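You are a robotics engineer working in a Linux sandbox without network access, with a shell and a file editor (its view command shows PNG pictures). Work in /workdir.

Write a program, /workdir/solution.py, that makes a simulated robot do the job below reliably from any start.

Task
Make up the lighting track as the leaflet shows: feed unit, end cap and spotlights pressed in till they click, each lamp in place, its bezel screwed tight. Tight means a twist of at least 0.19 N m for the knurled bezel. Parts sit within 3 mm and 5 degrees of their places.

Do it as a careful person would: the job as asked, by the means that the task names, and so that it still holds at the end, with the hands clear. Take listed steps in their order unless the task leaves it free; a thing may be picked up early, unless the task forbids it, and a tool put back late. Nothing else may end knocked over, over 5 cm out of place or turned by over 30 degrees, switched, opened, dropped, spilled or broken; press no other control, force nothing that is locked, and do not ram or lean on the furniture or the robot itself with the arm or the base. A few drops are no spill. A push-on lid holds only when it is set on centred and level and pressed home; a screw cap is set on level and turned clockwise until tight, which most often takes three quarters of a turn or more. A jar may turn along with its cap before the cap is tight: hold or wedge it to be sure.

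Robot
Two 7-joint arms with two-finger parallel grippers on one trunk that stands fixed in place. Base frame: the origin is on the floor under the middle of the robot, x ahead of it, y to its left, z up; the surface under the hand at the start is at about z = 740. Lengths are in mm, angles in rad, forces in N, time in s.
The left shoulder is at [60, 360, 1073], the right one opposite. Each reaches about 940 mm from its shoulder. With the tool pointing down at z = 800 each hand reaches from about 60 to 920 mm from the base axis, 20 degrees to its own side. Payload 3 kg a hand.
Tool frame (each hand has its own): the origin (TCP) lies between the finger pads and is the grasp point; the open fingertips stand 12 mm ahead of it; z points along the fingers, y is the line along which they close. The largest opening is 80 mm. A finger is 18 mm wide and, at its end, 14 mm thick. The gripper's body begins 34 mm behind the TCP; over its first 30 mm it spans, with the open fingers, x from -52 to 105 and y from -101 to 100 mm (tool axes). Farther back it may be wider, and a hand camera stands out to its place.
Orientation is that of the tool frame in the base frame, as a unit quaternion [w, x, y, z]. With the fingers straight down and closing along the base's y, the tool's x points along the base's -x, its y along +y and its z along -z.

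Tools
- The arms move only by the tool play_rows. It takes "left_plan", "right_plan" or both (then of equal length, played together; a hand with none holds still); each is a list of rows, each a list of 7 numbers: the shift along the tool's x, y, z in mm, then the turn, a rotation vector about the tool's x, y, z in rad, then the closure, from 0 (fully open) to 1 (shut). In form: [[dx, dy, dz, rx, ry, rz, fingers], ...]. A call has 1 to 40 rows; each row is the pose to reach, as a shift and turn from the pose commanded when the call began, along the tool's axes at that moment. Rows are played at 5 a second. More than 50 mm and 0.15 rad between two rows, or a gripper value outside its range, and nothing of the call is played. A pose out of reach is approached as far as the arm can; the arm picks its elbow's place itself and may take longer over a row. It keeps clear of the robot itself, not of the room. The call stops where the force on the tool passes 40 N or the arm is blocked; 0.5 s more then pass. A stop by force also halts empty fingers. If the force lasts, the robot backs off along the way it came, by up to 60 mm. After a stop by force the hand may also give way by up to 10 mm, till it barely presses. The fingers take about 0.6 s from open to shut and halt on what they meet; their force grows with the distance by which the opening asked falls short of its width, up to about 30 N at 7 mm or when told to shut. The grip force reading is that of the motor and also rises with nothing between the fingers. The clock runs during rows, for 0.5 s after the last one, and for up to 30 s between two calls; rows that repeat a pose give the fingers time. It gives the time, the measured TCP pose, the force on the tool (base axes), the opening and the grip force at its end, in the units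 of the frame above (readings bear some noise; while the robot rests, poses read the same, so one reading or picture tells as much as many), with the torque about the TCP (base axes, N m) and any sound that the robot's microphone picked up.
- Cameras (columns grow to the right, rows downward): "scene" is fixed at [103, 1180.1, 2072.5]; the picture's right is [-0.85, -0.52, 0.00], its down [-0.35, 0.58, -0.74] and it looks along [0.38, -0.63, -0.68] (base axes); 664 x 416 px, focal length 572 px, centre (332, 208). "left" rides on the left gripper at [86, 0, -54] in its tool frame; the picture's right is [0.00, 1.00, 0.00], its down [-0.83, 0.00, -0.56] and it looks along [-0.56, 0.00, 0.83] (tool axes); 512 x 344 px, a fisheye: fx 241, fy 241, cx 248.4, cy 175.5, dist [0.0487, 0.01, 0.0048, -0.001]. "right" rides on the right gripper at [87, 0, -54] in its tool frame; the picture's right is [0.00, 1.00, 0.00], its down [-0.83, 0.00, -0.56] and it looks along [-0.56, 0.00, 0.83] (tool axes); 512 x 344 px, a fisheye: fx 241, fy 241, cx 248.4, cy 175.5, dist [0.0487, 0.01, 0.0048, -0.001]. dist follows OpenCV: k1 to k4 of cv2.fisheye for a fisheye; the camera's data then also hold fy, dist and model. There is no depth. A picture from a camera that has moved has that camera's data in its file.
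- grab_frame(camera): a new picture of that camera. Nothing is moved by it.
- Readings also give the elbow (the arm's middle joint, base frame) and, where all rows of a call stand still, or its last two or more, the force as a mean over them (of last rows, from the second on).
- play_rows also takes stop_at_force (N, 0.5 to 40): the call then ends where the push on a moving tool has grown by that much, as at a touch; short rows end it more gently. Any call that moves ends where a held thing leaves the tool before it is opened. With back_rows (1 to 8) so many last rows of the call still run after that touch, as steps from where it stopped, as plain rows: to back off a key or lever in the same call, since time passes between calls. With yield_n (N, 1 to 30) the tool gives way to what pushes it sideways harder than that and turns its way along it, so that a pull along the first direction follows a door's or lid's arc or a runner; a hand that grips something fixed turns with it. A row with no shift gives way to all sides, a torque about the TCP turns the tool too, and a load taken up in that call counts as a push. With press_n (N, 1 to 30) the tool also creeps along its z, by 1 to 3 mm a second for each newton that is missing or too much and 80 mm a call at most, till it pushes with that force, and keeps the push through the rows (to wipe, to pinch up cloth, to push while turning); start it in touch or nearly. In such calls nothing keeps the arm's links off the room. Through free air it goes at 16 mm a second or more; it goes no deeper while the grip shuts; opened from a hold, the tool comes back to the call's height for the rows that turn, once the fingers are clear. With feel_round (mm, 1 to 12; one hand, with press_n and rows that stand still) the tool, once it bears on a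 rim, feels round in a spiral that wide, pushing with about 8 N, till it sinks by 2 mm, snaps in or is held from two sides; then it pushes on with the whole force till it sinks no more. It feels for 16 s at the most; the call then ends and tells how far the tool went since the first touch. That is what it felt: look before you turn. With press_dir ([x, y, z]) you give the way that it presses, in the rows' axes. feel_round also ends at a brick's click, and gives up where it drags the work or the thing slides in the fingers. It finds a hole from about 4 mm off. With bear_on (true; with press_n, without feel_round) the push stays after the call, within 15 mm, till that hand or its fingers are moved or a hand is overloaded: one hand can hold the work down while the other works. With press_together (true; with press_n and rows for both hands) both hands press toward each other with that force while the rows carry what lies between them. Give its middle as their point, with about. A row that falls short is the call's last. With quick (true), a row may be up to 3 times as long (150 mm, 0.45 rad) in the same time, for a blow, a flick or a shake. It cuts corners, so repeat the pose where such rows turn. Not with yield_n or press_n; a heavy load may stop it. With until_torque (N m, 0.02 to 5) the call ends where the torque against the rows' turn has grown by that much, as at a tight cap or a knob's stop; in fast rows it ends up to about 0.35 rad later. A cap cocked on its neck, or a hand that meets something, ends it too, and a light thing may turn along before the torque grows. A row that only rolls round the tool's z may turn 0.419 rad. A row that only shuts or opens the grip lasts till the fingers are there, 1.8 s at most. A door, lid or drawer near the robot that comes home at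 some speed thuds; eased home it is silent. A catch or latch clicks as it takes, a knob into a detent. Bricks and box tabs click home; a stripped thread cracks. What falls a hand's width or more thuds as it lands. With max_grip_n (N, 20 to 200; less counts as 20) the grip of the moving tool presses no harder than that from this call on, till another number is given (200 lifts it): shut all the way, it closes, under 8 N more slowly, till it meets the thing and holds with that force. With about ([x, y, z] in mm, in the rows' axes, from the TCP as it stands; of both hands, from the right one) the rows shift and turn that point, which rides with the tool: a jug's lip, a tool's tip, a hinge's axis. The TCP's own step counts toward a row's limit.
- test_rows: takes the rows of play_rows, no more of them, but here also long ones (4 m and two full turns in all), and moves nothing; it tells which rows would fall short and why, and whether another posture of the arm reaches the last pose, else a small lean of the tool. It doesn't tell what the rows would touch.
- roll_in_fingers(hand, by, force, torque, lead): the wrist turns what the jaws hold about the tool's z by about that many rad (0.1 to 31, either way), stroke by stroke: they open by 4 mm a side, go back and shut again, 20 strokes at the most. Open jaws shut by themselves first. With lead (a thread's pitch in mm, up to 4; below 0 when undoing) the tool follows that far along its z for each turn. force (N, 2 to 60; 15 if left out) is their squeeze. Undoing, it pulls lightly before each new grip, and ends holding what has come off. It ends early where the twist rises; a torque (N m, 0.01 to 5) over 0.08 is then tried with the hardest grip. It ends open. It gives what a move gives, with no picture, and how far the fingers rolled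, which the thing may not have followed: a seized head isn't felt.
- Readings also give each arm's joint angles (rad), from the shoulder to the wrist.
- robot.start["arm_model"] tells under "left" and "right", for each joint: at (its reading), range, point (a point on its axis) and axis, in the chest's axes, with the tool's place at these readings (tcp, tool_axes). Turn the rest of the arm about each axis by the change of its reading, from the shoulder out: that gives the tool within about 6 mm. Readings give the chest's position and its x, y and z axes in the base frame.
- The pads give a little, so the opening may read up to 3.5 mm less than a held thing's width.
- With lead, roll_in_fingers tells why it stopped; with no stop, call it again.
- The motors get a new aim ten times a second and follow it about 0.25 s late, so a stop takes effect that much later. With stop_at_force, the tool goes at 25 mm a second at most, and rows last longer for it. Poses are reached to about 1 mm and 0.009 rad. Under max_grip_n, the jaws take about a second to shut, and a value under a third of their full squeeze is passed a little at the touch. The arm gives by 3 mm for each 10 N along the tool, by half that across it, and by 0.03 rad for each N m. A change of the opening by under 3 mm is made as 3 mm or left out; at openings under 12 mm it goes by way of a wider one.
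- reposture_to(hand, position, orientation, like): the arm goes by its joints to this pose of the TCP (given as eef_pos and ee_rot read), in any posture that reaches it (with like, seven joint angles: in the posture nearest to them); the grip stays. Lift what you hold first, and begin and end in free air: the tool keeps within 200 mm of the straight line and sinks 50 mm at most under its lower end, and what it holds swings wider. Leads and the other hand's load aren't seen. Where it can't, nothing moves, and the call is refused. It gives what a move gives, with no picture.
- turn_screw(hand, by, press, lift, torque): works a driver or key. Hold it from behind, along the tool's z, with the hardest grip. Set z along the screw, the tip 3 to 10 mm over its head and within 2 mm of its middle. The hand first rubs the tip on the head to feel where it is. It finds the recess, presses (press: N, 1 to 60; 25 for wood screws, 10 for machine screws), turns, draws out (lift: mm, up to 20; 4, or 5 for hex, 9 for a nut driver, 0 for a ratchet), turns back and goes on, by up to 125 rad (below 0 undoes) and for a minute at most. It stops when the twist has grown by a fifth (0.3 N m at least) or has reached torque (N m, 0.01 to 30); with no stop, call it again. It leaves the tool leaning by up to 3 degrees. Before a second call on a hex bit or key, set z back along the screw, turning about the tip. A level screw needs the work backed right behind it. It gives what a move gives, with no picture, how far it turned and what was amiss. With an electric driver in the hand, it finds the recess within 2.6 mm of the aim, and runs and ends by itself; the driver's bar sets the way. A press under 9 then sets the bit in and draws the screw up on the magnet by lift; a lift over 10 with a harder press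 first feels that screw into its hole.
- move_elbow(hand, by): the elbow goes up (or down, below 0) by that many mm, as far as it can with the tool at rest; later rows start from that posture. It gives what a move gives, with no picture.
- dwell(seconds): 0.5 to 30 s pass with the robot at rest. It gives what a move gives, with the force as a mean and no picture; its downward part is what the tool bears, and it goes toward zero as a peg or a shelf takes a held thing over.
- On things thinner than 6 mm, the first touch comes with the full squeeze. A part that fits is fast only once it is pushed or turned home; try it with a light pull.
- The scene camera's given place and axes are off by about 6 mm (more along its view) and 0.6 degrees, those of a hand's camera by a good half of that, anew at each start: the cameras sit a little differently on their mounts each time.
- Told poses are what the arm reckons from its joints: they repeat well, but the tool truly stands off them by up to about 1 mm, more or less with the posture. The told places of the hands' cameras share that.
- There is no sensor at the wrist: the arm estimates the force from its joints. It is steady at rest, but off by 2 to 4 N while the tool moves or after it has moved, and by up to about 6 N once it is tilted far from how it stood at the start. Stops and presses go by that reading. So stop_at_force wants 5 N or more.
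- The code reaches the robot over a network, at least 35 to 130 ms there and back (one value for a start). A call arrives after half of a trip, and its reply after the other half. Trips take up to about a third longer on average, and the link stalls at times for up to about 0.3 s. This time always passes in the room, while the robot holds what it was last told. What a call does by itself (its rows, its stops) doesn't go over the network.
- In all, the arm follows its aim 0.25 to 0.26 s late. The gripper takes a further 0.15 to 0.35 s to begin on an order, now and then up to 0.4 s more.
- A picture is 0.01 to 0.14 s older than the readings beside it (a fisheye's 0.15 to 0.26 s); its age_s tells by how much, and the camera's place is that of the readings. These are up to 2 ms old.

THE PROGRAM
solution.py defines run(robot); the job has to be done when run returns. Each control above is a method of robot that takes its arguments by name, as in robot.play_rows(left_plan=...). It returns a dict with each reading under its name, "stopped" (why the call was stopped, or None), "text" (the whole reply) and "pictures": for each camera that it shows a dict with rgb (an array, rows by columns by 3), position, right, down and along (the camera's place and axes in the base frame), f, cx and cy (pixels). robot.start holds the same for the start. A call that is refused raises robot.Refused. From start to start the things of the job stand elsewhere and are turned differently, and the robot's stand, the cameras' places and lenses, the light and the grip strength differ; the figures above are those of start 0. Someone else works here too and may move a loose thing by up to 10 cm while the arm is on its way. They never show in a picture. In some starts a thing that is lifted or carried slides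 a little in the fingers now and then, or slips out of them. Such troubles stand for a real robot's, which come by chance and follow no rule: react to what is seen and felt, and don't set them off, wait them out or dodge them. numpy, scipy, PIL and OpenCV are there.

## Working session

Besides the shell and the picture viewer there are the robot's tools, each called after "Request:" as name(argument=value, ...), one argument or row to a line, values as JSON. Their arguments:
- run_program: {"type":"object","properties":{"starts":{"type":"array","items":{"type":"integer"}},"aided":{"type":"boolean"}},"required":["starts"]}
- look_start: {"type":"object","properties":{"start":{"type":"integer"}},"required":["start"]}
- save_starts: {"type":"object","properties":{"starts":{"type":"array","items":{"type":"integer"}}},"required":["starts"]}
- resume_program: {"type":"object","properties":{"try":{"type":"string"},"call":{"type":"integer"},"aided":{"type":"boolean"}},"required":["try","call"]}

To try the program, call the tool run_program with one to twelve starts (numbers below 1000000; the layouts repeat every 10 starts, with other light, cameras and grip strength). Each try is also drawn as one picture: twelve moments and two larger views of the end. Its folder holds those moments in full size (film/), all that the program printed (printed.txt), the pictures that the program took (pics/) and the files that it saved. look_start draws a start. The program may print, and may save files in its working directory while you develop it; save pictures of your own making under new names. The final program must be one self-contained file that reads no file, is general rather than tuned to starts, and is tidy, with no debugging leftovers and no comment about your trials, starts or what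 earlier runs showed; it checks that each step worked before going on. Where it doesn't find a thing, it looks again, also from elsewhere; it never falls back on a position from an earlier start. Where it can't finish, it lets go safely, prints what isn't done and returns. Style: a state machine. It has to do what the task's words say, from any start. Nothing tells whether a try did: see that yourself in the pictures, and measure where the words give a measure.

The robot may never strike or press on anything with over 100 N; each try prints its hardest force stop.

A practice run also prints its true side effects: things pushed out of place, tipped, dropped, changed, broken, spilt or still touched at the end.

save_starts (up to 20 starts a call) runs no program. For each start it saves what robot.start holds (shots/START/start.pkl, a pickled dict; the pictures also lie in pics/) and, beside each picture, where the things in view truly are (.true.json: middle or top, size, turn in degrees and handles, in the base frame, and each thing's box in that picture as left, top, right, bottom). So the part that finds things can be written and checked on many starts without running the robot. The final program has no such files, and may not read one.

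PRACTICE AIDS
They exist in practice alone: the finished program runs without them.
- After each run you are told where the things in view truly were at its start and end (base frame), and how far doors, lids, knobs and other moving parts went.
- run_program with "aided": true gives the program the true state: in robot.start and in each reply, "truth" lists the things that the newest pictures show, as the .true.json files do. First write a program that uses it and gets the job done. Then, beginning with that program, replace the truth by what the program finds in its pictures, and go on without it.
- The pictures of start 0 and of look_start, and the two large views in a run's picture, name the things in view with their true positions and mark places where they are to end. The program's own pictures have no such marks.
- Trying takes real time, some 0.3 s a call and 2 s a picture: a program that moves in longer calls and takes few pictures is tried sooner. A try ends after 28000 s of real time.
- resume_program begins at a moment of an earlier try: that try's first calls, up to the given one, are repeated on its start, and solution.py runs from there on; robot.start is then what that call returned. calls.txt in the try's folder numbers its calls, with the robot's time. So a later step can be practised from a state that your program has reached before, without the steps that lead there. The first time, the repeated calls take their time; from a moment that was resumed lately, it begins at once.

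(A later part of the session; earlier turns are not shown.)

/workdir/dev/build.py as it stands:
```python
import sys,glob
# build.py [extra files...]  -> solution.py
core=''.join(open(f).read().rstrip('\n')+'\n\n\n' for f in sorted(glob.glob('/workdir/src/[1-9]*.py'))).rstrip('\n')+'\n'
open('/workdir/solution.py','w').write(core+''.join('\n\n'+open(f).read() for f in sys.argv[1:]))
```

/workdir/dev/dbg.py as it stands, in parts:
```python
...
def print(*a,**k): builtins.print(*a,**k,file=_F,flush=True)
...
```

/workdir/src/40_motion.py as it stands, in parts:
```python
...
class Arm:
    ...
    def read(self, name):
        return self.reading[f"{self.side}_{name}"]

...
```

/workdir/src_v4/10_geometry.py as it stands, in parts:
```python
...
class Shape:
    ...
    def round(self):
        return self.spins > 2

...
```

```bash
cd /workdir && cat src/40_motion.py; cat dev/dbg.py
```

```text
# ---------------------------------------------------------------------------- the arms

FULL_OPENING = 80.0
WRIST_BACK, WRIST_ASIDE = 207.0, 88.0               # the wrist joint, seen from the TCP
DRUM, DRUM_RADIUS = (10.0, -35.0, -80.0), 54.0      # its housing, as balls along its axis
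HAND_RADIUS = 250.0                                 # round the point between TCP and wrist, with a margin
LONGEST_REACH = 713.0                               # from the shoulder to the wrist
TOUCH = 6.0


class Setback(Exception):
    """A step that did not work."""


def attitude(yaw, lean=(0.0, 0.0)):
    """The tool's axes when it is turned about the vertical and then leant about the base's x and y."""
    return turn(*lean) @ turn(z=yaw) @ DOWN


def tilt_of(T):
    return np.arccos(np.clip(-T[..., 2, 2], -1, 1))


class Arm:
    def __init__(self, robot, side):
        self.robot, self.side, self.reading = robot, side, robot.start
        model = robot.start["arm_model"][side]
        self.shoulder = np.add(robot.start["chest position"], model["point"][0])
        self.roll_range = np.sort(np.sign(model["axis"][-1][2]) * np.array(model["range"][-1]))
        self.lens = inv(self.pose) @ told_camera(robot.start["pictures"][side])
        self.mount_error = np.eye(4)
        self.closure = 0.0
        self.parked = False
        self.home = frame((400, 1.45 * self.shoulder[1], 1060), DOWN)
        self.sounds = []

    # -- readings

    def read(self, name):
        return self.reading[f"{self.side}_{name}"]

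    @property
    def pose(self):
        return frame(self.read("eef_pos"), Rotation.from_quat(np.roll(self.read("ee_rot"), -1)).as_matrix())

    @property
    def opening(self):
        return self.read("gripper_width")

    def look(self):
        return View(self.robot.grab_frame(camera=self.side)["pictures"][self.side], self)

    # -- what the arm can do; these take one tool pose or a stack of them

    def wrist(self, T):
        """Where the wrist joint is."""
        along = T[..., :3, 2]
        flange = T[..., :3, 3] - WRIST_BACK * along
        out = flange - self.shoulder
        out = out - along * (out * along).sum(-1, keepdims=True)
        return flange - WRIST_ASIDE * out / norm(out, axis=-1, keepdims=True)

    def drum(self, T):
        """The middles of the balls that fill the wrist's housing."""
        wrist = self.wrist(T)
        axis = np.cross(T[..., :3, 3] - wrist, T[..., :3, 2]) / WRIST_ASIDE
        return np.array([wrist + offset * axis for offset in DRUM])

    def bearing(self, T):
        out = T[..., :2, 3] - self.shoulder[:2]
        return np.arctan2(out[..., 1], out[..., 0])

    def roll(self, T):
        """About how far the last joint is turned."""
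        yaw = np.arctan2(-T[..., 1, 0] - T[..., 0, 1], T[..., 1, 1] - T[..., 0, 0])
        return wrap(yaw - self.bearing(T) - self.roll_range.mean()) + self.roll_range.mean()

    def strain(self, T):
        """How awkward a pose is; inf where it is out of reach."""
        reach, roll, tilt = norm(self.wrist(T) - self.shoulder, axis=-1), self.roll(T), tilt_of(T)
        possible = ((reach < LONGEST_REACH) & (reach > 250) & (tilt < 1.1)
                    & (roll > self.roll_range[0] + 0.25) & (roll < self.roll_range[1] - 0.25))
        stretch = 0.3 * ramp(LONGEST_REACH - reach, 28, 5) + 0.5 * ramp(LONGEST_REACH - reach, 5, 0)
        return np.where(possible, tilt + tilt ** 2 + 0.1 * np.abs(roll) + stretch, np.inf)

    def aimed(self, target, distance, roll=0.0, lean=0.0):
        """A tool pose from which the camera looks at a target, leant outward by more if it has to; or None."""
        bearing = self.bearing(frame(target))
        for angle in np.arange(lean, 0.9, 0.1):
            R = turn(z=bearing) @ turn(y=-angle) @ turn(z=roll) @ DOWN
            T = frame(target - R @ apply(self.lens, (0, 0, distance)), R)
            if np.isfinite(self.strain(T)):
                return T
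        return None

    def glide(self, A, B, stride=40.0):
        """Poses that ease from A to B without winding the last joint past its stops."""
        ends = []
        for T in (A, B):
            axis = np.cross(-UP, T[:3, 2])[:2]
            ends.append(np.r_[T[:3, 3], self.bearing(T) + self.roll(T), axis * tilt_of(T) / (norm(axis) + 1e-12)])
        change = ends[1] - ends[0]
        count = int(np.ceil(1.5 * max(norm(change[:3]) / stride, (abs(change[3]) + norm(change[4:])) / 0.12, 1e-3)))
        share = np.arange(1, count + 1) / count
        return [frame(p[:3], attitude(p[3], p[4:])) for p in ends[0] + np.outer(share ** 2 * (3 - 2 * share), change)]

    # -- moves

    def command(self, name, **arguments):
        try:
            self.reading = getattr(self.robot, name)(**arguments)
        except self.robot.Refused as refusal:
            raise Setback(f"the robot refused a move ({refusal})") from refusal
        self.sounds += [line for line in self.reading["text"].splitlines() if line.startswith("heard")]
        if "left the tool" in (self.reading["stopped"] or ""):
            raise Setback("it has slipped out of the fingers")
        return self.reading["stopped"]

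    def heard(self, sound):
        return any(sound in line for line in self.sounds)

    def rows(self, poses):
        steps = inv(self.pose) @ np.array(poses)
        rows = [np.r_[step[:3, 3], turn_vector(step[:3, :3]), self.closure].tolist() for step in steps]
        return {f"{self.side}_plan": rows}

    def short_rows(self, poses):
        """The numbers, from 1, of the poses that the arm would not reach if it went through them."""
        with suppress(self.robot.Refused):
            found = re.search(r"fall short: rows? ([\d, ]+)", self.robot.test_rows(**self.rows(poses))["text"])
            if found:
                return [int(number) for number in re.findall(r"\d+", found[1])]
        return []

    def play(self, poses, **options):
        """One call with a row for each pose; returns why it stopped early, if it did."""
        return self.command("play_rows", **self.rows(poses), **options)

    def follow(self, poses):
        """Go through free air, in as many calls as it takes."""
        poses = list(poses) + [poses[-1]]
        while poses:
            count = 1
            while count < min(len(poses), 40) and angle_between(self.pose, poses[count]) < 2.0:
                count += 1
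            stopped = self.play(poses[:count])
            if stopped:
                raise Setback(f"the {self.side} arm was stopped ({stopped})")
            poses = poses[count:]

    def move(self, T, stride=40.0):
        self.follow(self.glide(self.pose, T, stride))

    def settle(self, T, point=(0.0, 0.0, 0.0)):
        """Go to a pose, and work off by how much a point of the tool frame is left beside its place."""
        for _ in range(3):
            self.move(T, 15.0)
            if norm((apply(self.pose, point) - apply(T, point))[:2]) < 0.6:
                break

    def lower(self, T, force=TOUCH, stride=2.0):
        """Go slowly to a pose below, stopping at a touch that is felt twice; how much too high it ends."""
        for _ in range(4):
            start = self.pose
            count = int(np.clip(np.ceil(norm(T[:3, 3] - start[:3, 3]) / stride), 1, 38))
            step = turn_vector(start[:3, :3].T @ T[:3, :3])
            poses = [frame(start[:3, 3] + share * (T[:3, 3] - start[:3, 3]), start[:3, :3] @ turn(*share * step))
                     for share in np.arange(1, count + 1) / count]
            if not self.play(poses + poses[-1:], stop_at_force=force) or start[2, 3] - self.pose[2, 3] < 1.5:
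                break
        return self.pose[2, 3] - T[2, 3]

    def push(self, by, force):
        """Go up by that much, or down if below 0, till the push has grown by force; True if it has."""
        count = int(abs(by) / 1.5) + 1
        return bool(self.play([lifted(self.pose, by * k / count) for k in range(1, count + 1)], stop_at_force=force))

    def press(self, poses, force, **options):
        """Go through some poses while pushing down."""
        self.play(poses, press_n=force, press_dir=(-self.pose[2, :3]).tolist(), **options)

    def twist(self, by, torque, lead):
        """Turn what is between the fingers; how far they went, and whether the torque stopped them."""
        stopped = self.command("roll_in_fingers", hand=self.side, by=by, force=30.0, torque=torque, lead=lead)
        return float(re.search(r"fingers rolled: -?([\d.]+)", self.reading["text"])[1]), "torque" in (stopped or "")

    def set_opening(self, opening, move=True):
        self.closure = float(np.clip(1 - opening / FULL_OPENING, 0, 1))
        if move:
            self.play([self.pose] * 3)
import pickle, time as _time, traceback, os, builtins
_START=int((__import__('re').findall(r'start(\d+)',os.getcwd()) or [-1])[-1]); _F=open('log.txt','w')
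def print(*a,**k): builtins.print(*a,**k,file=_F,flush=True)
np.set_printoptions(precision=1,suppress=True,linewidth=200)
_KIND={'track feed unit':FEED,'track end cap':CAP,'spotlight body':BODY,'lamp module':LAMP,'knurled bezel':BEZEL}
_LOG={'views':[],'job':None,'truth':None,'state':'','n':0}
class _Spy:
    def __init__(s,r): s._r=r; s.start=r.start; s.Refused=r.Refused
    def __getattr__(s,name):
        f=getattr(s._r,name)
        def g(**k):
            r=f(**k); _LOG['n']+=1
            if name=='test_rows':
                if 'short' in r['text']: print('    test',r['text'][:250])
            elif name=='grab_frame': _LOG['truth']=r.get('truth'); _LOG['pic']=r['pictures'][k['camera']]
            else:
                h=k.get('hand') or ('left' if 'left_plan' in k else 'right')
                extra=[x[:160] for x in r['text'].split('\n') if not x.startswith(('stops so far','clock','left_','right_','chest','left j','right j'))]
                _LOG.setdefault('calls',[]).append((_LOG['n'],_LOG['state'],name,k,{a:b for a,b in r.items() if a.startswith(h) or a in('clock','stopped','heard')}))
                opt={a:b for a,b in k.items() if 'plan' not in a and a not in('press_dir','hand')}
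                if extra or opt: print(f"    #{_LOG['n']} {h[0]} {name[:4]} {list(opt.values())} z{r[h+'_eef_pos'][2]} F{r[h+'_wrist_force']} Mz{r[h+'_moment'][2]} w{r[h+'_gripper_width']} g{r[h+'_grasp_force']}",*extra,sep=' | ')
            return r
        return g
def _err(shape,T):
    L=[t for t in (_LOG['truth'] or []) if _KIND.get(t['name']) is shape]
    if not L or T is None: return ''
    c=apply(T,shape.centre); t=min(L,key=lambda t:norm(c-t['centre'])); k=1 if shape is CAP else 2
    return f"err{c-t['centre']}"+('' if shape.round else f" yaw{np.degrees(wrap(k*(np.arctan2(T[1,0],T[0,0])-np.radians(t['yaw'])))/k):.1f}")+f" tilt{np.degrees(np.arccos(min(1,T[2,2]))):.1f}/{t['tilt']}"
_look=Arm.look
def _look2(a):
    v=_look(a); j=_LOG['job']; v.n=len(_LOG['views'])
    rec=dict(_LOG['pic']); rec.update(side=a.side,tool=a.pose,opening=a.opening,mount=a.mount_error,truth=_LOG['truth'],state=_LOG['state'],call=_LOG['n'],part=j.part and j.part.name,hold=j.hold,
        poses={t.name:(t.pose,t.done) for t in j.scene.things()})
    _LOG['views'].append(1); rec['rgb']=cv2.imencode('.png',rec['rgb'])[1]; pickle.dump(rec,open(f'v{v.n:03d}.pkl','wb')); return v
Arm.look=_look2
_fit=fit_edges
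def fit_edges(views,shape,T,*a,**k):
    r=_fit(views,shape,T,*a,**k)
    import sys; who=sys._getframe(1).f_code.co_name
    if who=='<listcomp>': who=sys._getframe(2).f_code.co_name
    if who in('insert','check','calibrate','screw') and views:
        d=r[0][:3,3]-T[:3,3]
        print(f"    fit {who} v{views[0].n} q{r[1]:.2f} d{d} rot{np.degrees(turn_vector(r[0][:3,:3]@T[:3,:3].T))} "+(_err(shape,r[0]) if shape is not TRACK else f"at{r[0][:3,3]}")+(f" yaw{np.degrees(np.arctan2(r[0][1,0],r[0][0,0]))+90:.2f} mount{r[2][:3,3]}{np.degrees(turn_vector(r[2][:3,:3]))}" if who=='calibrate' else ''))
    return r
_judge=Search.judge
def _judge2(s,T,*a):
    r=_judge(s,T,*a)
    import sys; f=sys._getframe(1)
    if f.f_code.co_name=='find_again' and (f.f_locals['part'] is _LOG['job'].part or r[1]<.64): print(f"    judge {f.f_locals['part'].name} v{s.view.n} q{r[1]:.2f} d{r[0][:3,3]-T[:3,3]} {_err(s.shape,r[0])}")
    return r
Search.judge=_judge2
_find=Job.find
def _find2(j,part,views,least):
    r=_find(j,part,views,least)
    if _LOG['state']!='survey' or not r: print(f"    find {part.name} v{views[0].n} {r} {part.pose[:3,3] if r else ''} {_err(part.shape,part.pose) if r else ''}")
    return r
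Job.find=_find2
_held=fit_held
def fit_held(view,shape,T):
    r=_held(view,shape,T); R=view.tool[:3,:3]
    print(f"    held v{view.n} q{r[1]:.2f} d{R.T@(r[0][:3,3]-T[:3,3])} rot{np.degrees(R.T@turn_vector(r[0][:3,:3]@T[:3,:3].T))} "+_err(shape,r[0])); return r
_examine=Job.examine
def _examine2(j,part,place,roll):
    n=len(_LOG['views']); t=_time.process_time(); r=_examine(j,part,place,roll)
    print(f"    examine {part.name} v{n}-{len(_LOG['views'])-1} near{place} q{r[1]:.2f} {'' if r[0] is None else apply(r[0],part.shape.centre)} {_err(part.shape,r[0])} cpu{_time.process_time()-t:.0f}"); return r
Job.examine=_examine2
def _wrap(name):
    f=getattr(Job,name)
    def g(j):
        _LOG['state']=name; P=j.plan
        if name=='approach':
            A=j.part.pose@P.grip; print(f"APPROACH {j.part.name} #{_LOG['n']} t{j.arm.reading['clock']} {P.arm.side} {'seat' if P.final else P.goal[:2,3]} at{j.part.pose[:3,3]} c{P.cost:.2f} z{P.grip[2,3]:.0f} w{P.width} tilt{tilt_of(A):.2f}/{tilt_of(P.goal@P.grip):.2f} roll{P.arm.roll(A):.1f}/{P.arm.roll(P.goal@P.grip):.1f} up{j.part.pose[2,2]:.2f}/{P.goal[2,2]:.2f} cpu{_time.process_time():.0f}")
        elif name=='shove': print(f"SHOVE {j.part.name} #{_LOG['n']} {P.arm.side} at{j.part.centre()} axis{j.part.pose[:3,2]} from{P.start[:3,3]} by{P.shift} drag{P.drags} c{P.cost:.2f} tilt{tilt_of(P.start):.2f}")
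        elif name not in('choose',): print(f"  {name} #{_LOG['n']}")
        try: r=f(j)
        except Setback: raise
        except Exception: print(traceback.format_exc()); builtins.print('BUG'); raise
        if name=='grip': print(f"    width {j.arm.opening} force {j.arm.read('grasp_force')} hold{j.hold[:3,3]}")
        return r
    setattr(Job,name,g)
for _s in State: _wrap(_s.name.lower())
def run(robot):
    t0=_time.time(); j=Job(_Spy(robot)); _LOG['job']=j; 
    try: j.run()
    except Exception: print(traceback.format_exc()); raise
    finally: builtins.print(os.getcwd(),'undone',[p.name for p in j.scene.parts if not p.done],'setbacks',{p.name:p.setbacks for p in j.scene.parts if p.setbacks}); pickle.dump(_LOG['calls'],open('calls.pkl','wb'))
    print('real',round(_time.time()-t0),'cpu',round(_time.process_time()),'pictures',len(_LOG['views']))
```

```bash
cd /workdir && ls runs | tail -40; grep -h -i "roll_in\|twist\|torque" runs/020_*/printed.txt | cut -c1-400 | head -30
```

```text
016_start41
016_start43
017_start44
017_start45
017_start46
017_start47
017_start48
017_start49
017_start50
017_start51
017_start52
017_start53
017_start56
017_start58
018_start10
019_start50
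020_start60
020_start61
020_start62
020_start63
020_start65
020_start66
020_start67
020_start68
021_start70
021_start74
021_start77
021_start79
022_start47
023_start47
024_start100
024_start101
024_start102
024_start103
024_start104
024_start105
024_start106
024_start107
024_start108
024_start109
```

```bash
cd /workdir && grep -h " roll " runs/020_*/log.txt runs/021_*/log.txt | cut -c1-420 | head -24; echo; grep -h -c " roll " runs/020_*/log.txt; python3 - <<'E'
import glob,re
for d in sorted(glob.glob('runs/024_*')):
    L=open(d+'/calls.txt').read().splitlines()
    r=[(i,l.split()[1]) for i,l in enumerate(L) if 'roll_in' in l]
    print(d,[(round(float(t)-float(L[i-1].split()[1]),0)) for i,t in r])
E
```

```text
    #267 l roll [16.0, 30.0, 0.45, 1.5] z885.8 F[0.7, 2.0, -1.6] Mz-0.1 w68.6 g0.1 | fingers rolled: 11.03 | strokes: 6 | stopped: the twist at the wrist rose to the torque asked for
    #268 l roll [16.0, 30.0, 0.45, 1.5] z885.9 F[-0.5, -0.1, -3.0] Mz-0.24 w70.4 g0.0 | fingers rolled: 0.017 | strokes: 2 | stopped: the twist at the wrist rose to the torque asked for
    #303 l roll [16.0, 30.0, 0.45, 1.5] z885.6 F[-0.8, -0.8, -0.3] Mz-0.17 w70.1 g0.0 | fingers rolled: 11.205 | strokes: 6 | stopped: the twist at the wrist rose to the torque asked for
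    #304 l roll [16.0, 30.0, 0.45, 1.5] z885.9 F[-0.6, 1.5, -0.3] Mz-0.05 w69.6 g0.2 | fingers rolled: 0.0 | strokes: 2 | stopped: the twist at the wrist rose to the torque asked for
    #338 l roll [16.0, 30.0, 0.45, 1.5] z882.6 F[-1.1, 0.0, -0.3] Mz-0.09 w68.5 g0.0 | fingers rolled: 11.048 | strokes: 6 | stopped: the twist at the wrist rose to the torque asked for
    #339 l roll [16.0, 30.0, 0.45, 1.5] z882.3 F[1.4, -0.1, -0.5] Mz-0.31 w70.6 g0.1 | fingers rolled: 0.017 | strokes: 2 | stopped: the twist at the wrist rose to the torque asked for
    #205 r roll [16.0, 30.0, 0.45, 1.5] z885.8 F[-0.3, 0.1, -1.1] Mz-0.06 w71.0 g0.2 | fingers rolled: 11.257 | strokes: 6 | stopped: the twist at the wrist rose to the torque asked for
    #206 r roll [16.0, 30.0, 0.45, 1.5] z886.2 F[0.1, 0.6, -1.1] Mz-0.05 w69.0 g0.1 | fingers rolled: 0.0 | strokes: 2 | stopped: the twist at the wrist rose to the torque asked for
    #239 l roll [16.0, 30.0, 0.45, 1.5] z885.9 F[0.7, 1.2, -0.1] Mz0.06 w69.6 g0.1 | fingers rolled: 11.135 | strokes: 6 | stopped: the twist at the wrist rose to the torque asked for
    #240 l roll [16.0, 30.0, 0.45, 1.5] z885.9 F[1.6, 1.1, -0.1] Mz0.09 w70.0 g0.0 | fingers rolled: 0.0 | strokes: 2 | stopped: the twist at the wrist rose to the torque asked for
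    #275 l roll [16.0, 30.0, 0.45, 1.5] z886.6 F[0.6, 0.7, 0.1] Mz0.05 w71.0 g0.1 | fingers rolled: 11.03 | strokes: 6 | stopped: the twist at the wrist rose to the torque asked for
    #276 l roll [16.0, 30.0, 0.45, 1.5] z886.4 F[1.4, 0.6, -0.5] Mz-0.01 w69.0 g0.1 | fingers rolled: 0.0 | strokes: 2 | stopped: the twist at the wrist rose to the torque asked for
    #288 r roll [16.0, 30.0, 0.45, 1.5] z886.3 F[-1.0, -1.4, -0.2] Mz-0.1 w68.7 g0.1 | fingers rolled: 11.816 | strokes: 6 | stopped: the twist at the wrist rose to the torque asked for
    #289 r roll [16.0, 30.0, 0.45, 1.5] z886.4 F[0.3, -1.7, 0.7] Mz-0.24 w70.8 g0.1 | fingers rolled: 0.262 | strokes: 2 | stopped: the twist at the wrist rose to the torque asked for
    #337 l roll [16.0, 30.0, 0.45, 1.5] z886.7 F[-0.1, -0.7, -0.6] Mz0.21 w69.6 g0.1 | fingers rolled: 10.856 | strokes: 6 | stopped: the twist at the wrist rose to the torque asked for
    #338 l roll [16.0, 30.0, 0.45, 1.5] z886.9 F[0.0, -0.1, -2.6] Mz0.05 w70.5 g0.1 | fingers rolled: 0.035 | strokes: 2 | stopped: the twist at the wrist rose to the torque asked for
    #384 l roll [16.0, 30.0, 0.45, 1.5] z884.6 F[0.1, 1.3, -1.1] Mz0.0 w70.8 g0.0 | fingers rolled: 10.838 | strokes: 6 | stopped: the twist at the wrist rose to the torque asked for
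    #385 l roll [16.0, 30.0, 0.45, 1.5] z884.7 F[0.2, -1.4, -0.7] Mz0.18 w69.6 g0.1 | fingers rolled: 0.035 | strokes: 2 | stopped: the twist at the wrist rose to the torque asked for
    #238 l roll [16.0, 30.0, 0.45, 1.5] z886.0 F[0.1, 0.4, 0.5] Mz0.02 w69.9 g0.0 | fingers rolled: 11.205 | strokes: 6 | stopped: the twist at the wrist rose to the torque asked for
    #239 l roll [16.0, 30.0, 0.45, 1.5] z886.1 F[0.3, -0.2, 0.9] Mz0.08 w68.7 g0.1 | fingers rolled: 0.0 | strokes: 2 | stopped: the twist at the wrist rose to the torque asked for
    #274 l roll [16.0, 30.0, 0.45, 1.5] z884.6 F[0.9, 0.5, 1.3] Mz-0.07 w68.6 g0.0 | fingers rolled: 11.38 | strokes: 6 | stopped: the twist at the wrist rose to the torque asked for
    #275 l roll [16.0, 30.0, 0.45, 1.5] z884.7 F[0.1, -1.0, 1.6] Mz0.04 w70.8 g0.1 | fingers rolled: 0.017 | strokes: 2 | stopped: the twist at the wrist rose to the torque asked for
    #310 l roll [16.0, 30.0, 0.45, 1.5] z887.4 F[0.2, -0.4, -0.8] Mz0.07 w68.5 g0.1 | fingers rolled: 10.681 | strokes: 6 | stopped: the twist at the wrist rose to the torque asked for
    #311 l roll [16.0, 30.0, 0.45, 1.5] z887.4 F[0.3, 0.1, 1.4] Mz0.03 w70.6 g0.0 | fingers rolled: 0.017 | strokes: 2 | stopped: the twist at the wrist rose to the torque asked for

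6
6
6
6
6
6
6
6
runs/024_start100 [61.0, 12.0, 51.0, 13.0, 51.0, 12.0]
runs/024_start101 [59.0, 12.0, 50.0, 13.0, 51.0, 13.0]
runs/024_start102 [62.0, 13.0, 51.0, 12.0, 50.0, 13.0]
runs/024_start103 [51.0, 12.0, 50.0, 12.0, 51.0, 12.0]
runs/024_start104 [58.0, 12.0, 50.0, 12.0, 50.0, 12.0]
runs/024_start105 [60.0, 12.0, 50.0, 13.0, 50.0, 12.0]
runs/024_start106 [58.0, 12.0, 58.0, 12.0, 49.0, 12.0]
runs/024_start107 [59.0, 12.0, 52.0, 13.0, 50.0, 13.0]
runs/024_start108 [50.0, 13.0, 50.0, 13.0, 51.0, 14.0]
runs/024_start109 [51.0, 12.0, 51.0, 13.0, 50.0, 13.0]
```

```bash
cd /workdir && cat src/10_geometry.py src/20_models.py
```

```text
"""Make up a lighting track with a two-armed robot.

The hand cameras find every part by its colour and fix its pose by fitting the edges of a
model.  A planner picks a grasp that is in reach and clear of everything else, both where the
part lies and where it goes.  A state machine takes the parts in the leaflet's order and checks
each step by touch, sound and sight.  Lengths are in mm, angles in rad, forces in N; poses are
4 x 4 matrices in the base frame.
"""
import itertools
import re
from contextlib import suppress
from dataclasses import dataclass, field, replace
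from enum import Enum, auto
from functools import lru_cache

import cv2
import numpy as np
from scipy.spatial import ConvexHull
from scipy.spatial.transform import Rotation

TABLE = 740.0
WORKSPACE = ((400.0, 1060.0), (-520.0, 860.0))      # x and y range in which parts are sought
UP = np.array([0.0, 0.0, 1.0])
DOWN = np.diag([-1.0, 1.0, -1.0])                   # the tool's axes with the fingers straight down

inv = np.linalg.inv
norm = np.linalg.norm


# ---------------------------------------------------------------------------- poses and solids

def turn(x=0.0, y=0.0, z=0.0):
    return Rotation.from_rotvec([x, y, z]).as_matrix()


def turn_vector(R):
    return Rotation.from_matrix(R).as_rotvec()


def frame(p=(0.0, 0.0, 0.0), R=None):
    T = np.eye(4)
    T[:3, 3] = p
    if R is not None:
        T[:3, :3] = R
    return T


def apply(T, points):
    return np.asarray(points, float) @ T[:3, :3].T + T[:3, 3]


def shifted(T, by):
    return frame(by) @ T


def spun(T, by):
    """T turned about its own z."""
    return T @ frame(R=turn(z=by))


def lifted(T, by):
    return shifted(T, by * UP)


def angle_between(A, B):
    return norm(turn_vector(A[:3, :3].T @ B[:3, :3]))


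def wrap(angle):
    return (angle + np.pi) % (2 * np.pi) - np.pi


def grid(*axes):
    return np.stack(np.meshgrid(*axes, indexing="ij"), -1).reshape(-1, len(axes))


class Box:
    def __init__(self, xs, ys, zs):
        self.low, self.high = np.sort(np.array([xs, ys, zs], float)).T

    def span(self, origin, rays, grow):
        """The stretch of each ray that lies inside."""
        a, b = (self.low - grow - origin) / rays, (self.high + grow - origin) / rays
        return np.minimum(a, b).max(1), np.maximum(a, b).min(1)

    def distance(self, points):
        gap = np.maximum(self.low - points, points - self.high)
        return norm(np.maximum(gap, 0), axis=1) + np.minimum(gap.max(1), 0)

    def skin(self, step):
        points = grid(*[np.linspace(a, b, 2 + int((b - a) / step)) for a, b in zip(self.low, self.high)])
        return points[self.distance(points) > -1e-6]


class Tube:
    """A cylinder about z, with or without a bore."""

    def __init__(self, radius, zs, bore=0.0):
        self.radius, self.bore = radius, bore
        self.low, self.high = np.array([[-radius, -radius, zs[0]], [radius, radius, zs[1]]], float)

    def span(self, origin, rays, grow):
        a, b = (rays[:, :2] ** 2).sum(1), rays[:, :2] @ origin[:2]

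        def within(radius):
            square = b * b - a * (origin[:2] @ origin[:2] - radius ** 2)
            root = np.sqrt(np.maximum(square, 0))
            return np.where(square > 0, (-b - root) / a, np.inf), np.where(square > 0, (root - b) / a, -np.inf)

        enter, leave = within(self.radius + grow)
        ends = np.array([[self.low[2] - grow], [self.high[2] + grow]]) - origin[2]
        enter = np.maximum(enter, (ends / rays[:, 2]).min(0))
        leave = np.minimum(leave, (ends / rays[:, 2]).max(0))
        if self.bore:
            first, last = within(self.bore - grow)
            enter = np.where((first <= enter) & (enter < last), last, enter)
        return enter, leave

    def distance(self, points):
        radial = norm(points[:, :2], axis=1) - self.radius
        axial = np.maximum(self.low[2] - points[:, 2], points[:, 2] - self.high[2])
        return np.hypot(np.maximum(radial, 0), np.maximum(axial, 0)) + np.minimum(np.maximum(radial, axial), 0)

    def skin(self, step):
        heights = np.linspace(self.low[2], self.high[2], 2 + int((self.high[2] - self.low[2]) / step))
        return np.vstack([circle(self.radius, z, 4 + int(7 * self.radius / step))[:, :3] for z in heights])


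def cast(solids, T, eye, rays, grow=0.0):
    """How many ray lengths it is from the eye to the solids at pose T; inf where they are missed."""
    origin, rays = apply(inv(T), eye), rays @ T[:3, :3]
    rays = np.where(np.abs(rays) < 1e-9, 1e-9, rays)
    depth = np.full(len(rays), np.inf)
    for solid in solids:
        enter, leave = solid.span(origin, rays, grow)
        depth = np.where((enter < leave) & (leave > 0), np.minimum(depth, enter), depth)
    return depth


# Edges are sampled as rows of a point and a unit tangent.

def line(a, b, count):
    a, b = np.array(a, float), np.array(b, float)
    along = np.arange(1, count + 1)[:, None] / (count + 1)
    return np.c_[a + along * (b - a), np.tile((b - a) / norm(b - a), (count, 1))]


def circle(radius, z, count=40):
    a = np.arange(count) * 2 * np.pi / count
    return np.c_[radius * np.cos(a), radius * np.sin(a), np.full(count, z), -np.sin(a), np.cos(a), 0 * a]


def outline(corners, spacing):
    return np.vstack([line(a, b, max(2, int(norm(np.subtract(a, b)) / spacing)))
                      for a, b in zip(corners, corners[1:] + corners[:1])])


def box_edges(box, spacing):
    (x0, y0, z0), (x1, y1, z1) = box.low, box.high
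    corners = [(x0, y0), (x1, y0), (x1, y1), (x0, y1)]
    return np.vstack([outline([(*c, z) for c in corners], spacing) for z in (z0, z1)]
                     + [line((*c, z0), (*c, z1), max(2, int((z1 - z0) / spacing))) for c in corners])


def sticker(xs, y, zs):
    return outline([(xs[0], y, zs[0]), (xs[1], y, zs[0]), (xs[1], y, zs[1]), (xs[0], y, zs[1])], 5)


@dataclass(eq=False)
class Shape:
    """A rigid model."""
    solids: list
    lines: list = field(default_factory=list)
    flanks: tuple = ()              # (radius, z range) of cylinders whose outline shows
    coloured: int = None            # so many of the solids have the part's colour, the others are grey
    spins: int = 1                  # in so many turns about its z it looks the same

    @property
    def round(self):
        return self.spins > 2

    def __post_init__(self):
        low = np.min([s.low for s in self.solids], 0)
        high = np.max([s.high for s in self.solids], 0)
        self.coloured = self.coloured or len(self.solids)
        self.centre, self.radius = (low + high) / 2, norm(high - low) / 2
        self.bounds = Box(*zip(low, high))
        self.skin = np.vstack([s.skin(max(7.0, self.radius / 14)) for s in self.solids])
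        self.hull = self.skin[ConvexHull(self.skin).vertices]

    def edges(self, eye):
        """The edges for an eye that is given in the shape's own frame."""
        edges = list(self.lines)
        for radius, (z0, z1) in self.flanks:
            spread = np.arccos(min(1.0, radius / norm(eye[:2])))
            for a in np.arctan2(eye[1], eye[0]) + np.array([-spread, spread]):
                x, y = radius * np.cos(a), radius * np.sin(a)
                edges.append(line((x, y, z0), (x, y, z1), max(2, int((z1 - z0) / 2.5))))
        return np.vstack(edges)

    def distance(self, T, points):
        points = apply(inv(T), points)
        return np.min([s.distance(points) for s in self.solids], 0)


def gap_between(a, A, b, B, far=30.0):
    """The distance between shape a at pose A and shape b at pose B, or far if it is more."""
    gap = far
    if norm(apply(A, a.centre) - apply(B, b.centre)) < a.radius + b.radius + far:
        for skin, shape, T in ((a.skin, b, inv(B) @ A), (b.skin, a, inv(A) @ B)):
            points = apply(T, skin)
            points = points[shape.bounds.distance(points) < gap]
            if len(points):
                gap = min(gap, *(solid.distance(points).min() for solid in shape.solids))
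    return gap


def lowest(shape, T):
    return apply(T, shape.hull)[:, 2].min()


def highest(shape, T):
    return apply(T, shape.hull)[:, 2].max()


def alike_poses(shape, T):
    """The poses in which a shape looks as it does at T."""
    return [spun(T, 2 * np.pi * k / shape.spins) for k in range(shape.spins)]


def turn_between(shape, A, B):
    """The angle between two poses of a shape, leaving aside what can't be seen."""
    if shape.round:
        return np.arccos(np.clip(A[:3, 2] @ B[:3, 2], -1, 1))
    return min(angle_between(A, each) for each in alike_poses(shape, B))
# ---------------------------------------------------------------------------- the things

# The track's x runs from the feed end to the cap end, its stickers face -y, and z = 0 is the
# table.  Parts that click in have their origin on the face that comes to lie on the track.
TRACK_TOP = 36.0
POCKETS = (-155.0, -65.0, 25.0, 115.0)
CAP_POCKET = 186.0
TONGUE = 16.0
LONG_TONGUE = Box((-26, 26), (-7, 7), (-TONGUE, 0))
BLOCK_TOP = 22.0
CUP_FLOOR, CUP_RIM = 84.0, 104.0    # heights on a spotlight body
BEZEL_TIGHT = 92.3                  # height of a tight bezel's lower edge on the body
THREAD_TRAVEL, THREAD_PITCH = 3.0, 1.5
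FINGERTIP = 12.0                    # how far the fingers stand ahead of the TCP


def track_shape():
    top, web = TRACK_TOP, TRACK_TOP - 5
    solids = [Box((194, 200), (-8, 8), (0, top)), Box((-200, 200), (-8, 8), (0, 17))]
    lines = [line((200, -18, top), (200, 18, top), 8), line((194, -8, top), (194, 8, top), 4)]
    for side in (-1, 1):
        solids.append(Box((-200, 200), (8 * side, 18 * side), (0, top)))
        lines += [line((-200, y * side, top), (194, y * side, top), 50) for y in (8, 18)]
        lines += [line((x, 18 * side, 5), (x, 18 * side, top), 5) for x in (-200, 200)]
        for x in (-110, 70):
            solids.append(Box((x - 12, x + 12), (18 * side, 42 * side), (0, 2.5)))
            lines.append(line((x - 12, 42 * side, 2.5), (x + 12, 42 * side, 2.5), 5))
            lines += [line((x + dx, 21 * side, 2.5), (x + dx, 42 * side, 2.5), 5) for dx in (-12, 12)]
    ends = [-200] + [x + dx for x in POCKETS for dx in (-28, 28)] + [CAP_POCKET - 8]
    solids += [Box(xs, (-9, 9), (0, web)) for xs in zip(ends[::2], ends[1::2])]
    lines += [line((x, -8, web), (x, 8, web), 6) for x in ends]
    lines += [sticker((x - 16, x + 16), -18.2, (12, 30)) for x in POCKETS[1:]]
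    return Shape(solids, lines)


def feed_shape():
    case, rounded = (Box((-36.6, 36.6), (-17.7, 17.7), (0, top)) for top in (30, 28.3))
    labels = [sticker((-17, 17), y, (7, 21)) for y in (-18, 18)]
    return Shape([case, Tube(8.7, (30, 48)), LONG_TONGUE], [box_edges(rounded, 5), box_edges(LONG_TONGUE, 5)] + labels,
                 [(8.2, (36, 45))], coloured=2, spins=2)


def body_shape():
    base = Box((-32.7, 32.7), (-14.5, 14.5), (0, 19.5))
    return Shape([base, Tube(6, (19, 30)), Tube(25, (30, 62)), Tube(26, (62, CUP_FLOOR)),
                  Tube(26, (CUP_FLOOR, 90), 19.5), Tube(23.6, (90, CUP_RIM), 19.5), LONG_TONGUE],
                 [box_edges(base, 4), circle(23.6, CUP_RIM), circle(19.5, CUP_RIM), circle(26, 62)],
                 [(26, (63, 88)), (23.6, (92, 103)), (6, (20, 30))], coloured=6, spins=2)


def cap_shape():
    solids = [Box((-11.3, 19.3), (-17.7, 17.7), (0, 12.6)), Box((-7, 7), (-7, 7), (-15, 0)),
              Box((15.3, 19.3), (-17.7, 17.7), (-15, 0))]
    return Shape(solids, [box_edges(solids[0], 3.5)]
                 + [line((x, y, -14), (x, y, -1), 4) for box in solids[1:] for x, y in
                    grid([box.low[0], box.high[0]], [box.low[1], box.high[1]])]
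                 + [outline([(15.3, -17.7, -15), (19.3, -17.7, -15), (19.3, 17.7, -15), (15.3, 17.7, -15)], 6)])


TRACK, FEED, BODY, CAP = track_shape(), feed_shape(), body_shape(), cap_shape()
LAMP = Shape([Tube(19, (12.5, 31.6)), Tube(18.5, (0, 12.5))],
             [circle(19, 31.6), circle(19, 12.5), circle(18.5, 0.5), circle(3.5, 31.8, 12)],
             [(19, (14, 30)), (18.5, (2, 11))], coloured=1, spins=48)
BEZEL = Shape([Tube(27.7, (26, 28.7), 16), Tube(28, (0, 26), 24.5)],
              [circle(27.7, 28.7), circle(16, 28.7), circle(16, 26), circle(28, 0.5), circle(24.5, 0)],
              [(28, (3, 24))], spins=48)
BLOCK = Shape([Box((-95, 95), (-72, 72), (0, BLOCK_TOP))])
SHEET = Shape([Box((-210, 210), (0, 12), (0, 300))])    # the leaflet, hinged back about its x
SHEET_LEAN = turn(x=-0.49)


@dataclass(eq=False)
class Thing:
    name: str
    shape: Shape
    colour: str
    step: int = 0                   # its turn in the order of the job
    host: object = None             # what it goes on,
    place: tuple = None             # and where in that thing's frame
    needs: object = None            # what has to be there before it
    pose: np.ndarray = None
    done: bool = False
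    fast: bool = False              # it has clicked or is tight
    tumbled: bool = False           # it had to be searched for, and may not stand as it was supplied
    last_seen: np.ndarray = None    # where to begin the search while its pose is unknown
    taken_from: np.ndarray = None
    reachable_at: np.ndarray = None     # a place where it was found to stay within reach
    setbacks: int = 0
    relays: int = 0                 # how often it was set down on the table, or shoved
    searches: int = 0               # that have failed in a row
    blocked: int = 0                # how often neither a grasp nor a shove was found for it
    bad_tools: list = field(default_factory=list)       # tool poses that did not work for it

    def centre(self):
        return apply(self.pose, self.shape.centre)

    def seat(self):
        host = self.host
        return (host.pose if host.done else host.seat()) @ frame(self.place)

    def on_seat(self, within):
        seat = self.seat()
        return max(norm(self.pose[:3, 3] - seat[:3, 3]), turn_between(self.shape, self.pose, seat) / 0.03) < within

    def rank(self):
        """Its place in the queue: the leaflet's, unless other parts keep the hand from it."""
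        return self.blocked // 2, self.step

    def go_missing(self, near):
        self.pose, self.last_seen = None, near


def leaflet_parts(track):
    """What the leaflet puts on the track."""
    parts = [Thing("feed unit", FEED, "grey", 1, track, (POCKETS[0], 0, TRACK_TOP), track),
             Thing("end cap", CAP, "black", 2, track, (CAP_POCKET, 0, TRACK_TOP), track)]
    for x, finish, tint in zip(POCKETS[1:], ("black", "white", "gold"), ("orange", "pink", "green")):
        body = Thing(f"{finish} spotlight", BODY, finish, 3, track, (x, 0, TRACK_TOP), track)
        lamp = Thing(f"{tint} lamp", LAMP, tint, 4, body, (0, 0, CUP_FLOOR), body)
        parts += [body, lamp, Thing(f"{finish} bezel", BEZEL, finish, 5, body, (0, 0, BEZEL_TIGHT), lamp)]
    return sorted(parts, key=lambda part: part.step)


@lru_cache(maxsize=None)
def fingers(opening):
    pieces = (9, 0, 14, (-6, FINGERTIP)), (10, 10, 22, (-16, -6)), (11, 12, 28, (-34, -16))
    return Shape([Box((-half, half), (side * (opening / 2 + inner), side * (opening / 2 + outer)), zs)
                  for side in (-1, 1) for half, inner, outer, zs in pieces])


PALM = Shape([Box((-21, 21), (-102, 102), (-60, -34)), Box((-30, 30), (-104, 104), (-118, -60)),
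              Box((-53, -28), (-17, 17), (-84, -43)), Box((74, 110), (-16, 16), (-86, -47)),
              Box((30, 74), (-8, 8), (-100, -72)), Tube(47, (-290, -105))])
```

```bash
cd /workdir && cp solution.py dev/final_v5.py && rm -rf src_v5 && cp -r src src_v5 && python3 dev/build.py dev/dbg.py && wc -l solution.py
```

```text
2028 solution.py
```

Request:
run_program(
  starts=[102,104,108],
  aided=true,
)

```text
start 102: the program ran to its end; ended at 860 s after 276 calls; force stops 0; side effects: none; picture: runs/025_start102/film.png
truly, at the start (base frame, mm): lamp module middle [599.0, -76.0, 756.0], turned -105.0 degrees; lamp module middle [661.0, -252.0, 756.0], turned -56.0 degrees; lamp module middle [700.0, -109.0, 756.0], turned -71.0 degrees; track feed unit middle [750.0, 460.0, 778.0], turned -120.0 degrees; track end cap middle [808.0, 42.0, 754.0], turned -103.0 degrees; spotlight body middle [872.0, 500.0, 806.0], turned -120.0 degrees; knurled bezel middle [818.0, -285.0, 754.0], turned -116.0 degrees; spotlight body middle [798.0, 543.0, 806.0], turned -120.0 degrees; knurled bezel middle [807.0, -197.0, 754.0], turned -107.0 degrees; spotlight body middle [824.0, 417.0, 806.0], turned -120.0 degrees; knurled bezel middle [801.0, -80.0, 754.0], turned -90.0 degrees
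truly, at the end (base frame, mm): lamp module middle [725.0, 214.0, 876.0], turned -82.0 degrees; lamp module middle [725.0, 125.0, 876.0], turned -19.0 degrees; lamp module middle [725.0, 34.0, 876.0], turned -64.0 degrees; track feed unit middle [725.0, 305.0, 792.0], turned -90.0 degrees; track end cap middle [725.0, -40.0, 774.0], turned -91.0 degrees; spotlight body middle [725.0, 215.0, 820.0], turned -90.0 degrees; knurled bezel middle [725.0, 215.0, 883.0], turned -32.0 degrees; spotlight body middle [725.0, 125.0, 820.0], turned -90.0 degrees; knurled bezel middle [725.0, 125.0, 883.0], turned -91.0 degrees; spotlight body middle [725.0, 35.0, 820.0], turned -90.0 degrees; knurled bezel middle [725.0, 35.0, 883.0], turned -53.0 degrees
/workdir/runs/025_start102 undone [] setbacks {}

start 104: the program ran to its end; ended at 832 s after 276 calls; force stops 0; side effects: none; picture: runs/025_start104/film.png
truly, at the start (base frame, mm): lamp module middle [615.0, -78.0, 756.0], turned -121.0 degrees; lamp module middle [651.0, -288.0, 756.0], turned -58.0 degrees; lamp module middle [713.0, -145.0, 756.0], turned -112.0 degrees; track feed unit middle [742.0, 447.0, 778.0], turned -119.0 degrees; track end cap middle [671.0, -2.0, 754.0], turned -87.0 degrees; spotlight body middle [864.0, 488.0, 806.0], turned -119.0 degrees; knurled bezel middle [773.0, -267.0, 754.0], turned -91.0 degrees; spotlight body middle [789.0, 531.0, 806.0], turned -119.0 degrees; knurled bezel middle [805.0, -181.0, 754.0], turned -94.0 degrees; spotlight body middle [817.0, 405.0, 806.0], turned -119.0 degrees; knurled bezel middle [809.0, -102.0, 754.0], turned -103.0 degrees; slotted block middle [803.0, 468.0, 751.0], turned -119.0 degrees
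truly, at the end (base frame, mm): lamp module middle [725.0, 215.0, 876.0], turned -98.0 degrees; lamp module middle [725.0, 126.0, 876.0], turned -13.0 degrees; lamp module middle [726.0, 35.0, 876.0], turned -105.0 degrees; track feed unit middle [725.0, 305.0, 792.0], turned -90.0 degrees; track end cap middle [725.0, -40.0, 774.0], turned -89.0 degrees; spotlight body middle [725.0, 215.0, 820.0], turned -90.0 degrees; knurled bezel middle [725.0, 215.0, 883.0], turned -60.0 degrees; spotlight body middle [725.0, 125.0, 820.0], turned -90.0 degrees; knurled bezel middle [725.0, 125.0, 883.0], turned -73.0 degrees; spotlight body middle [725.0, 35.0, 820.0], turned -90.0 degrees; knurled bezel middle [725.0, 35.0, 883.0], turned -97.0 degrees
/workdir/runs/025_start104 undone [] setbacks {}

start 108: the program ran to its end; ended at 969 s after 294 calls; force stops 0; side effects: none; picture: runs/025_start108/film.png
truly, at the start (base frame, mm): lamp module middle [685.0, -201.0, 756.0], turned -66.0 degrees; lamp module middle [658.0, -278.0, 756.0], turned -70.0 degrees; lamp module middle [610.0, -134.0, 756.0], turned -73.0 degrees; track feed unit middle [727.0, 411.0, 778.0], turned -111.0 degrees; track end cap middle [830.0, 89.0, 754.0], turned -115.0 degrees; spotlight body middle [842.0, 470.0, 806.0], turned -111.0 degrees; knurled bezel middle [911.0, -151.0, 754.0], turned -127.0 degrees; spotlight body middle [761.0, 501.0, 806.0], turned -111.0 degrees; knurled bezel middle [798.0, -221.0, 754.0], turned -85.0 degrees; spotlight body middle [807.0, 380.0, 806.0], turned -111.0 degrees; knurled bezel middle [794.0, -100.0, 754.0], turned -64.0 degrees; slotted block middle [784.0, 441.0, 751.0], turned -111.0 degrees
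truly, at the end (base frame, mm): lamp module middle [724.0, 215.0, 876.0], turned -29.0 degrees; lamp module middle [725.0, 124.0, 876.0], turned -34.0 degrees; lamp module middle [726.0, 36.0, 876.0], turned -58.0 degrees; track feed unit middle [725.0, 305.0, 792.0], turned -90.0 degrees; track end cap middle [725.0, -40.0, 774.0], turned -90.0 degrees; spotlight body middle [725.0, 215.0, 820.0], turned -90.0 degrees; knurled bezel middle [725.0, 215.0, 883.0], turned 85.0 degrees; spotlight body middle [725.0, 125.0, 820.0], turned -89.0 degrees; knurled bezel middle [725.0, 125.0, 883.0], turned -63.0 degrees; spotlight body middle [725.0, 35.0, 820.0], turned -90.0 degrees; knurled bezel middle [725.0, 35.0, 883.0], turned -26.0 degrees
/workdir/runs/025_start108 undone [] setbacks {}
```

```bash
cd /workdir && python3 dev/build.py && cmp solution.py dev/final_v5.py && ls runs/024_start104/pics | head -70 | tr '\n' ' '; echo; sed -n 40,110p runs/024_start104/calls.txt | tr '\n' ';'; cat dev/mont.py
```

```text
000_left.json 000_left.png 000_right.json 000_right.png 000_scene.json 000_scene.png 004_right.json 004_right.png 006_right.json 006_right.png 010_left.json 010_left.png 013_left.json 013_left.png 016_left.json 016_left.png 021_right.json 021_right.png 023_right.json 023_right.png 026_right.json 026_right.png 028_right.json 028_right.png 031_right.json 031_right.png 033_right.json 033_right.png 037_left.json 037_left.png 040_left.json 040_left.png 042_left.json 042_left.png 045_left.json 045_left.png 047_left.json 047_left.png 050_left.json 050_left.png 053_left.json 053_left.png 060_left.json 060_left.png 070_left.json 070_left.png 078_left.json 078_left.png 082_right.json 082_right.png 089_right.json 089_right.png 097_right.json 097_right.png 100_right.json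 100_right.png 110_right.json 110_right.png 112_right.json 112_right.png 114_right.json 114_right.png 118_right.json 118_right.png 120_right.json 120_right.png 123_right.json 123_right.png 132_right.json 132_right.png 
40 120.4 s grab_frame;41 120.7 s test_rows;42 122.1 s play_rows;43 124.1 s play_rows;44 125.6 s play_rows;45 128.9 s play_rows;46 129.2 s grab_frame;47 130.4 s play_rows;48 133.2 s play_rows;49 134.4 s play_rows;50 136.6 s play_rows;51 153.5 s play_rows;52 154.7 s play_rows;53 156.3 s play_rows;54 156.3 s grab_frame;55 158.7 s play_rows;56 161.9 s play_rows;57 163.3 s play_rows;58 166.4 s play_rows;59 168.4 s play_rows;60 170.3 s play_rows;61 170.4 s grab_frame;62 176.9 s play_rows;63 182.2 s play_rows;64 182.3 s grab_frame;65 182.9 s test_rows;66 184.4 s play_rows;67 186.2 s play_rows;68 187.8 s play_rows;69 190.2 s play_rows;70 190.2 s grab_frame;71 191.5 s play_rows;72 194.7 s play_rows;73 196.1 s play_rows;74 198.8 s play_rows;75 200.6 s play_rows;76 202.5 s play_rows;77 202.6 s grab_frame;78 228.2 s play_rows;79 228.2 s grab_frame;80 228.7 s test_rows;81 230.0 s play_rows;82 232.0 s play_rows;83 233.6 s play_rows;84 235.0 s play_rows;85 236.2 s play_rows;86 238.1 s play_rows;87 240.7 s play_rows;88 240.8 s grab_frame;89 242.5 s play_rows;90 242.6 s grab_frame;91 247.6 s play_rows;92 247.7 s grab_frame;93 252.9 s play_rows;94 256.7 s play_rows;95 256.7 s grab_frame;96 261.9 s play_rows;97 262.0 s grab_frame;98 284.9 s play_rows;99 285.0 s grab_frame;100 285.3 s test_rows;101 286.7 s play_rows;102 288.8 s play_rows;103 290.4 s play_rows;104 291.9 s play_rows;105 293.1 s play_rows;106 295.1 s play_rows;107 297.1 s play_rows;108 297.1 s grab_frame;109 298.9 s play_rows;110 298.9 s grab_frame;import sys,cv2,numpy as np
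def mont(paths,out,cols=2,scale=1.0,crop=None):
    ims=[]
    for p in paths:
        im=cv2.imread(p) if isinstance(p,str) else p
        if crop: im=im[crop[1]:crop[3],crop[0]:crop[2]]
        if scale!=1: im=cv2.resize(im,None,fx=scale,fy=scale,interpolation=cv2.INTER_CUBIC if scale>1 else cv2.INTER_AREA)
        ims.append(im)
    h=max(i.shape[0] for i in ims);w=max(i.shape[1] for i in ims)
    rows=(len(ims)+cols-1)//cols
    M=np.zeros((rows*h,cols*w,3),np.uint8)
    for k,i in enumerate(ims):
        M[k//cols*h:k//cols*h+i.shape[0],k%cols*w:k%cols*w+i.shape[1]]=i
    cv2.imwrite(out,M)
if __name__=='__main__':
    out=sys.argv[1];cols=int(sys.argv[2]);scale=float(sys.argv[3])
    crop=None if sys.argv[4]=='-' else [int(x) for x in sys.argv[4].split(',')]
    mont(sys.argv[5:],out,cols,scale,crop)
```

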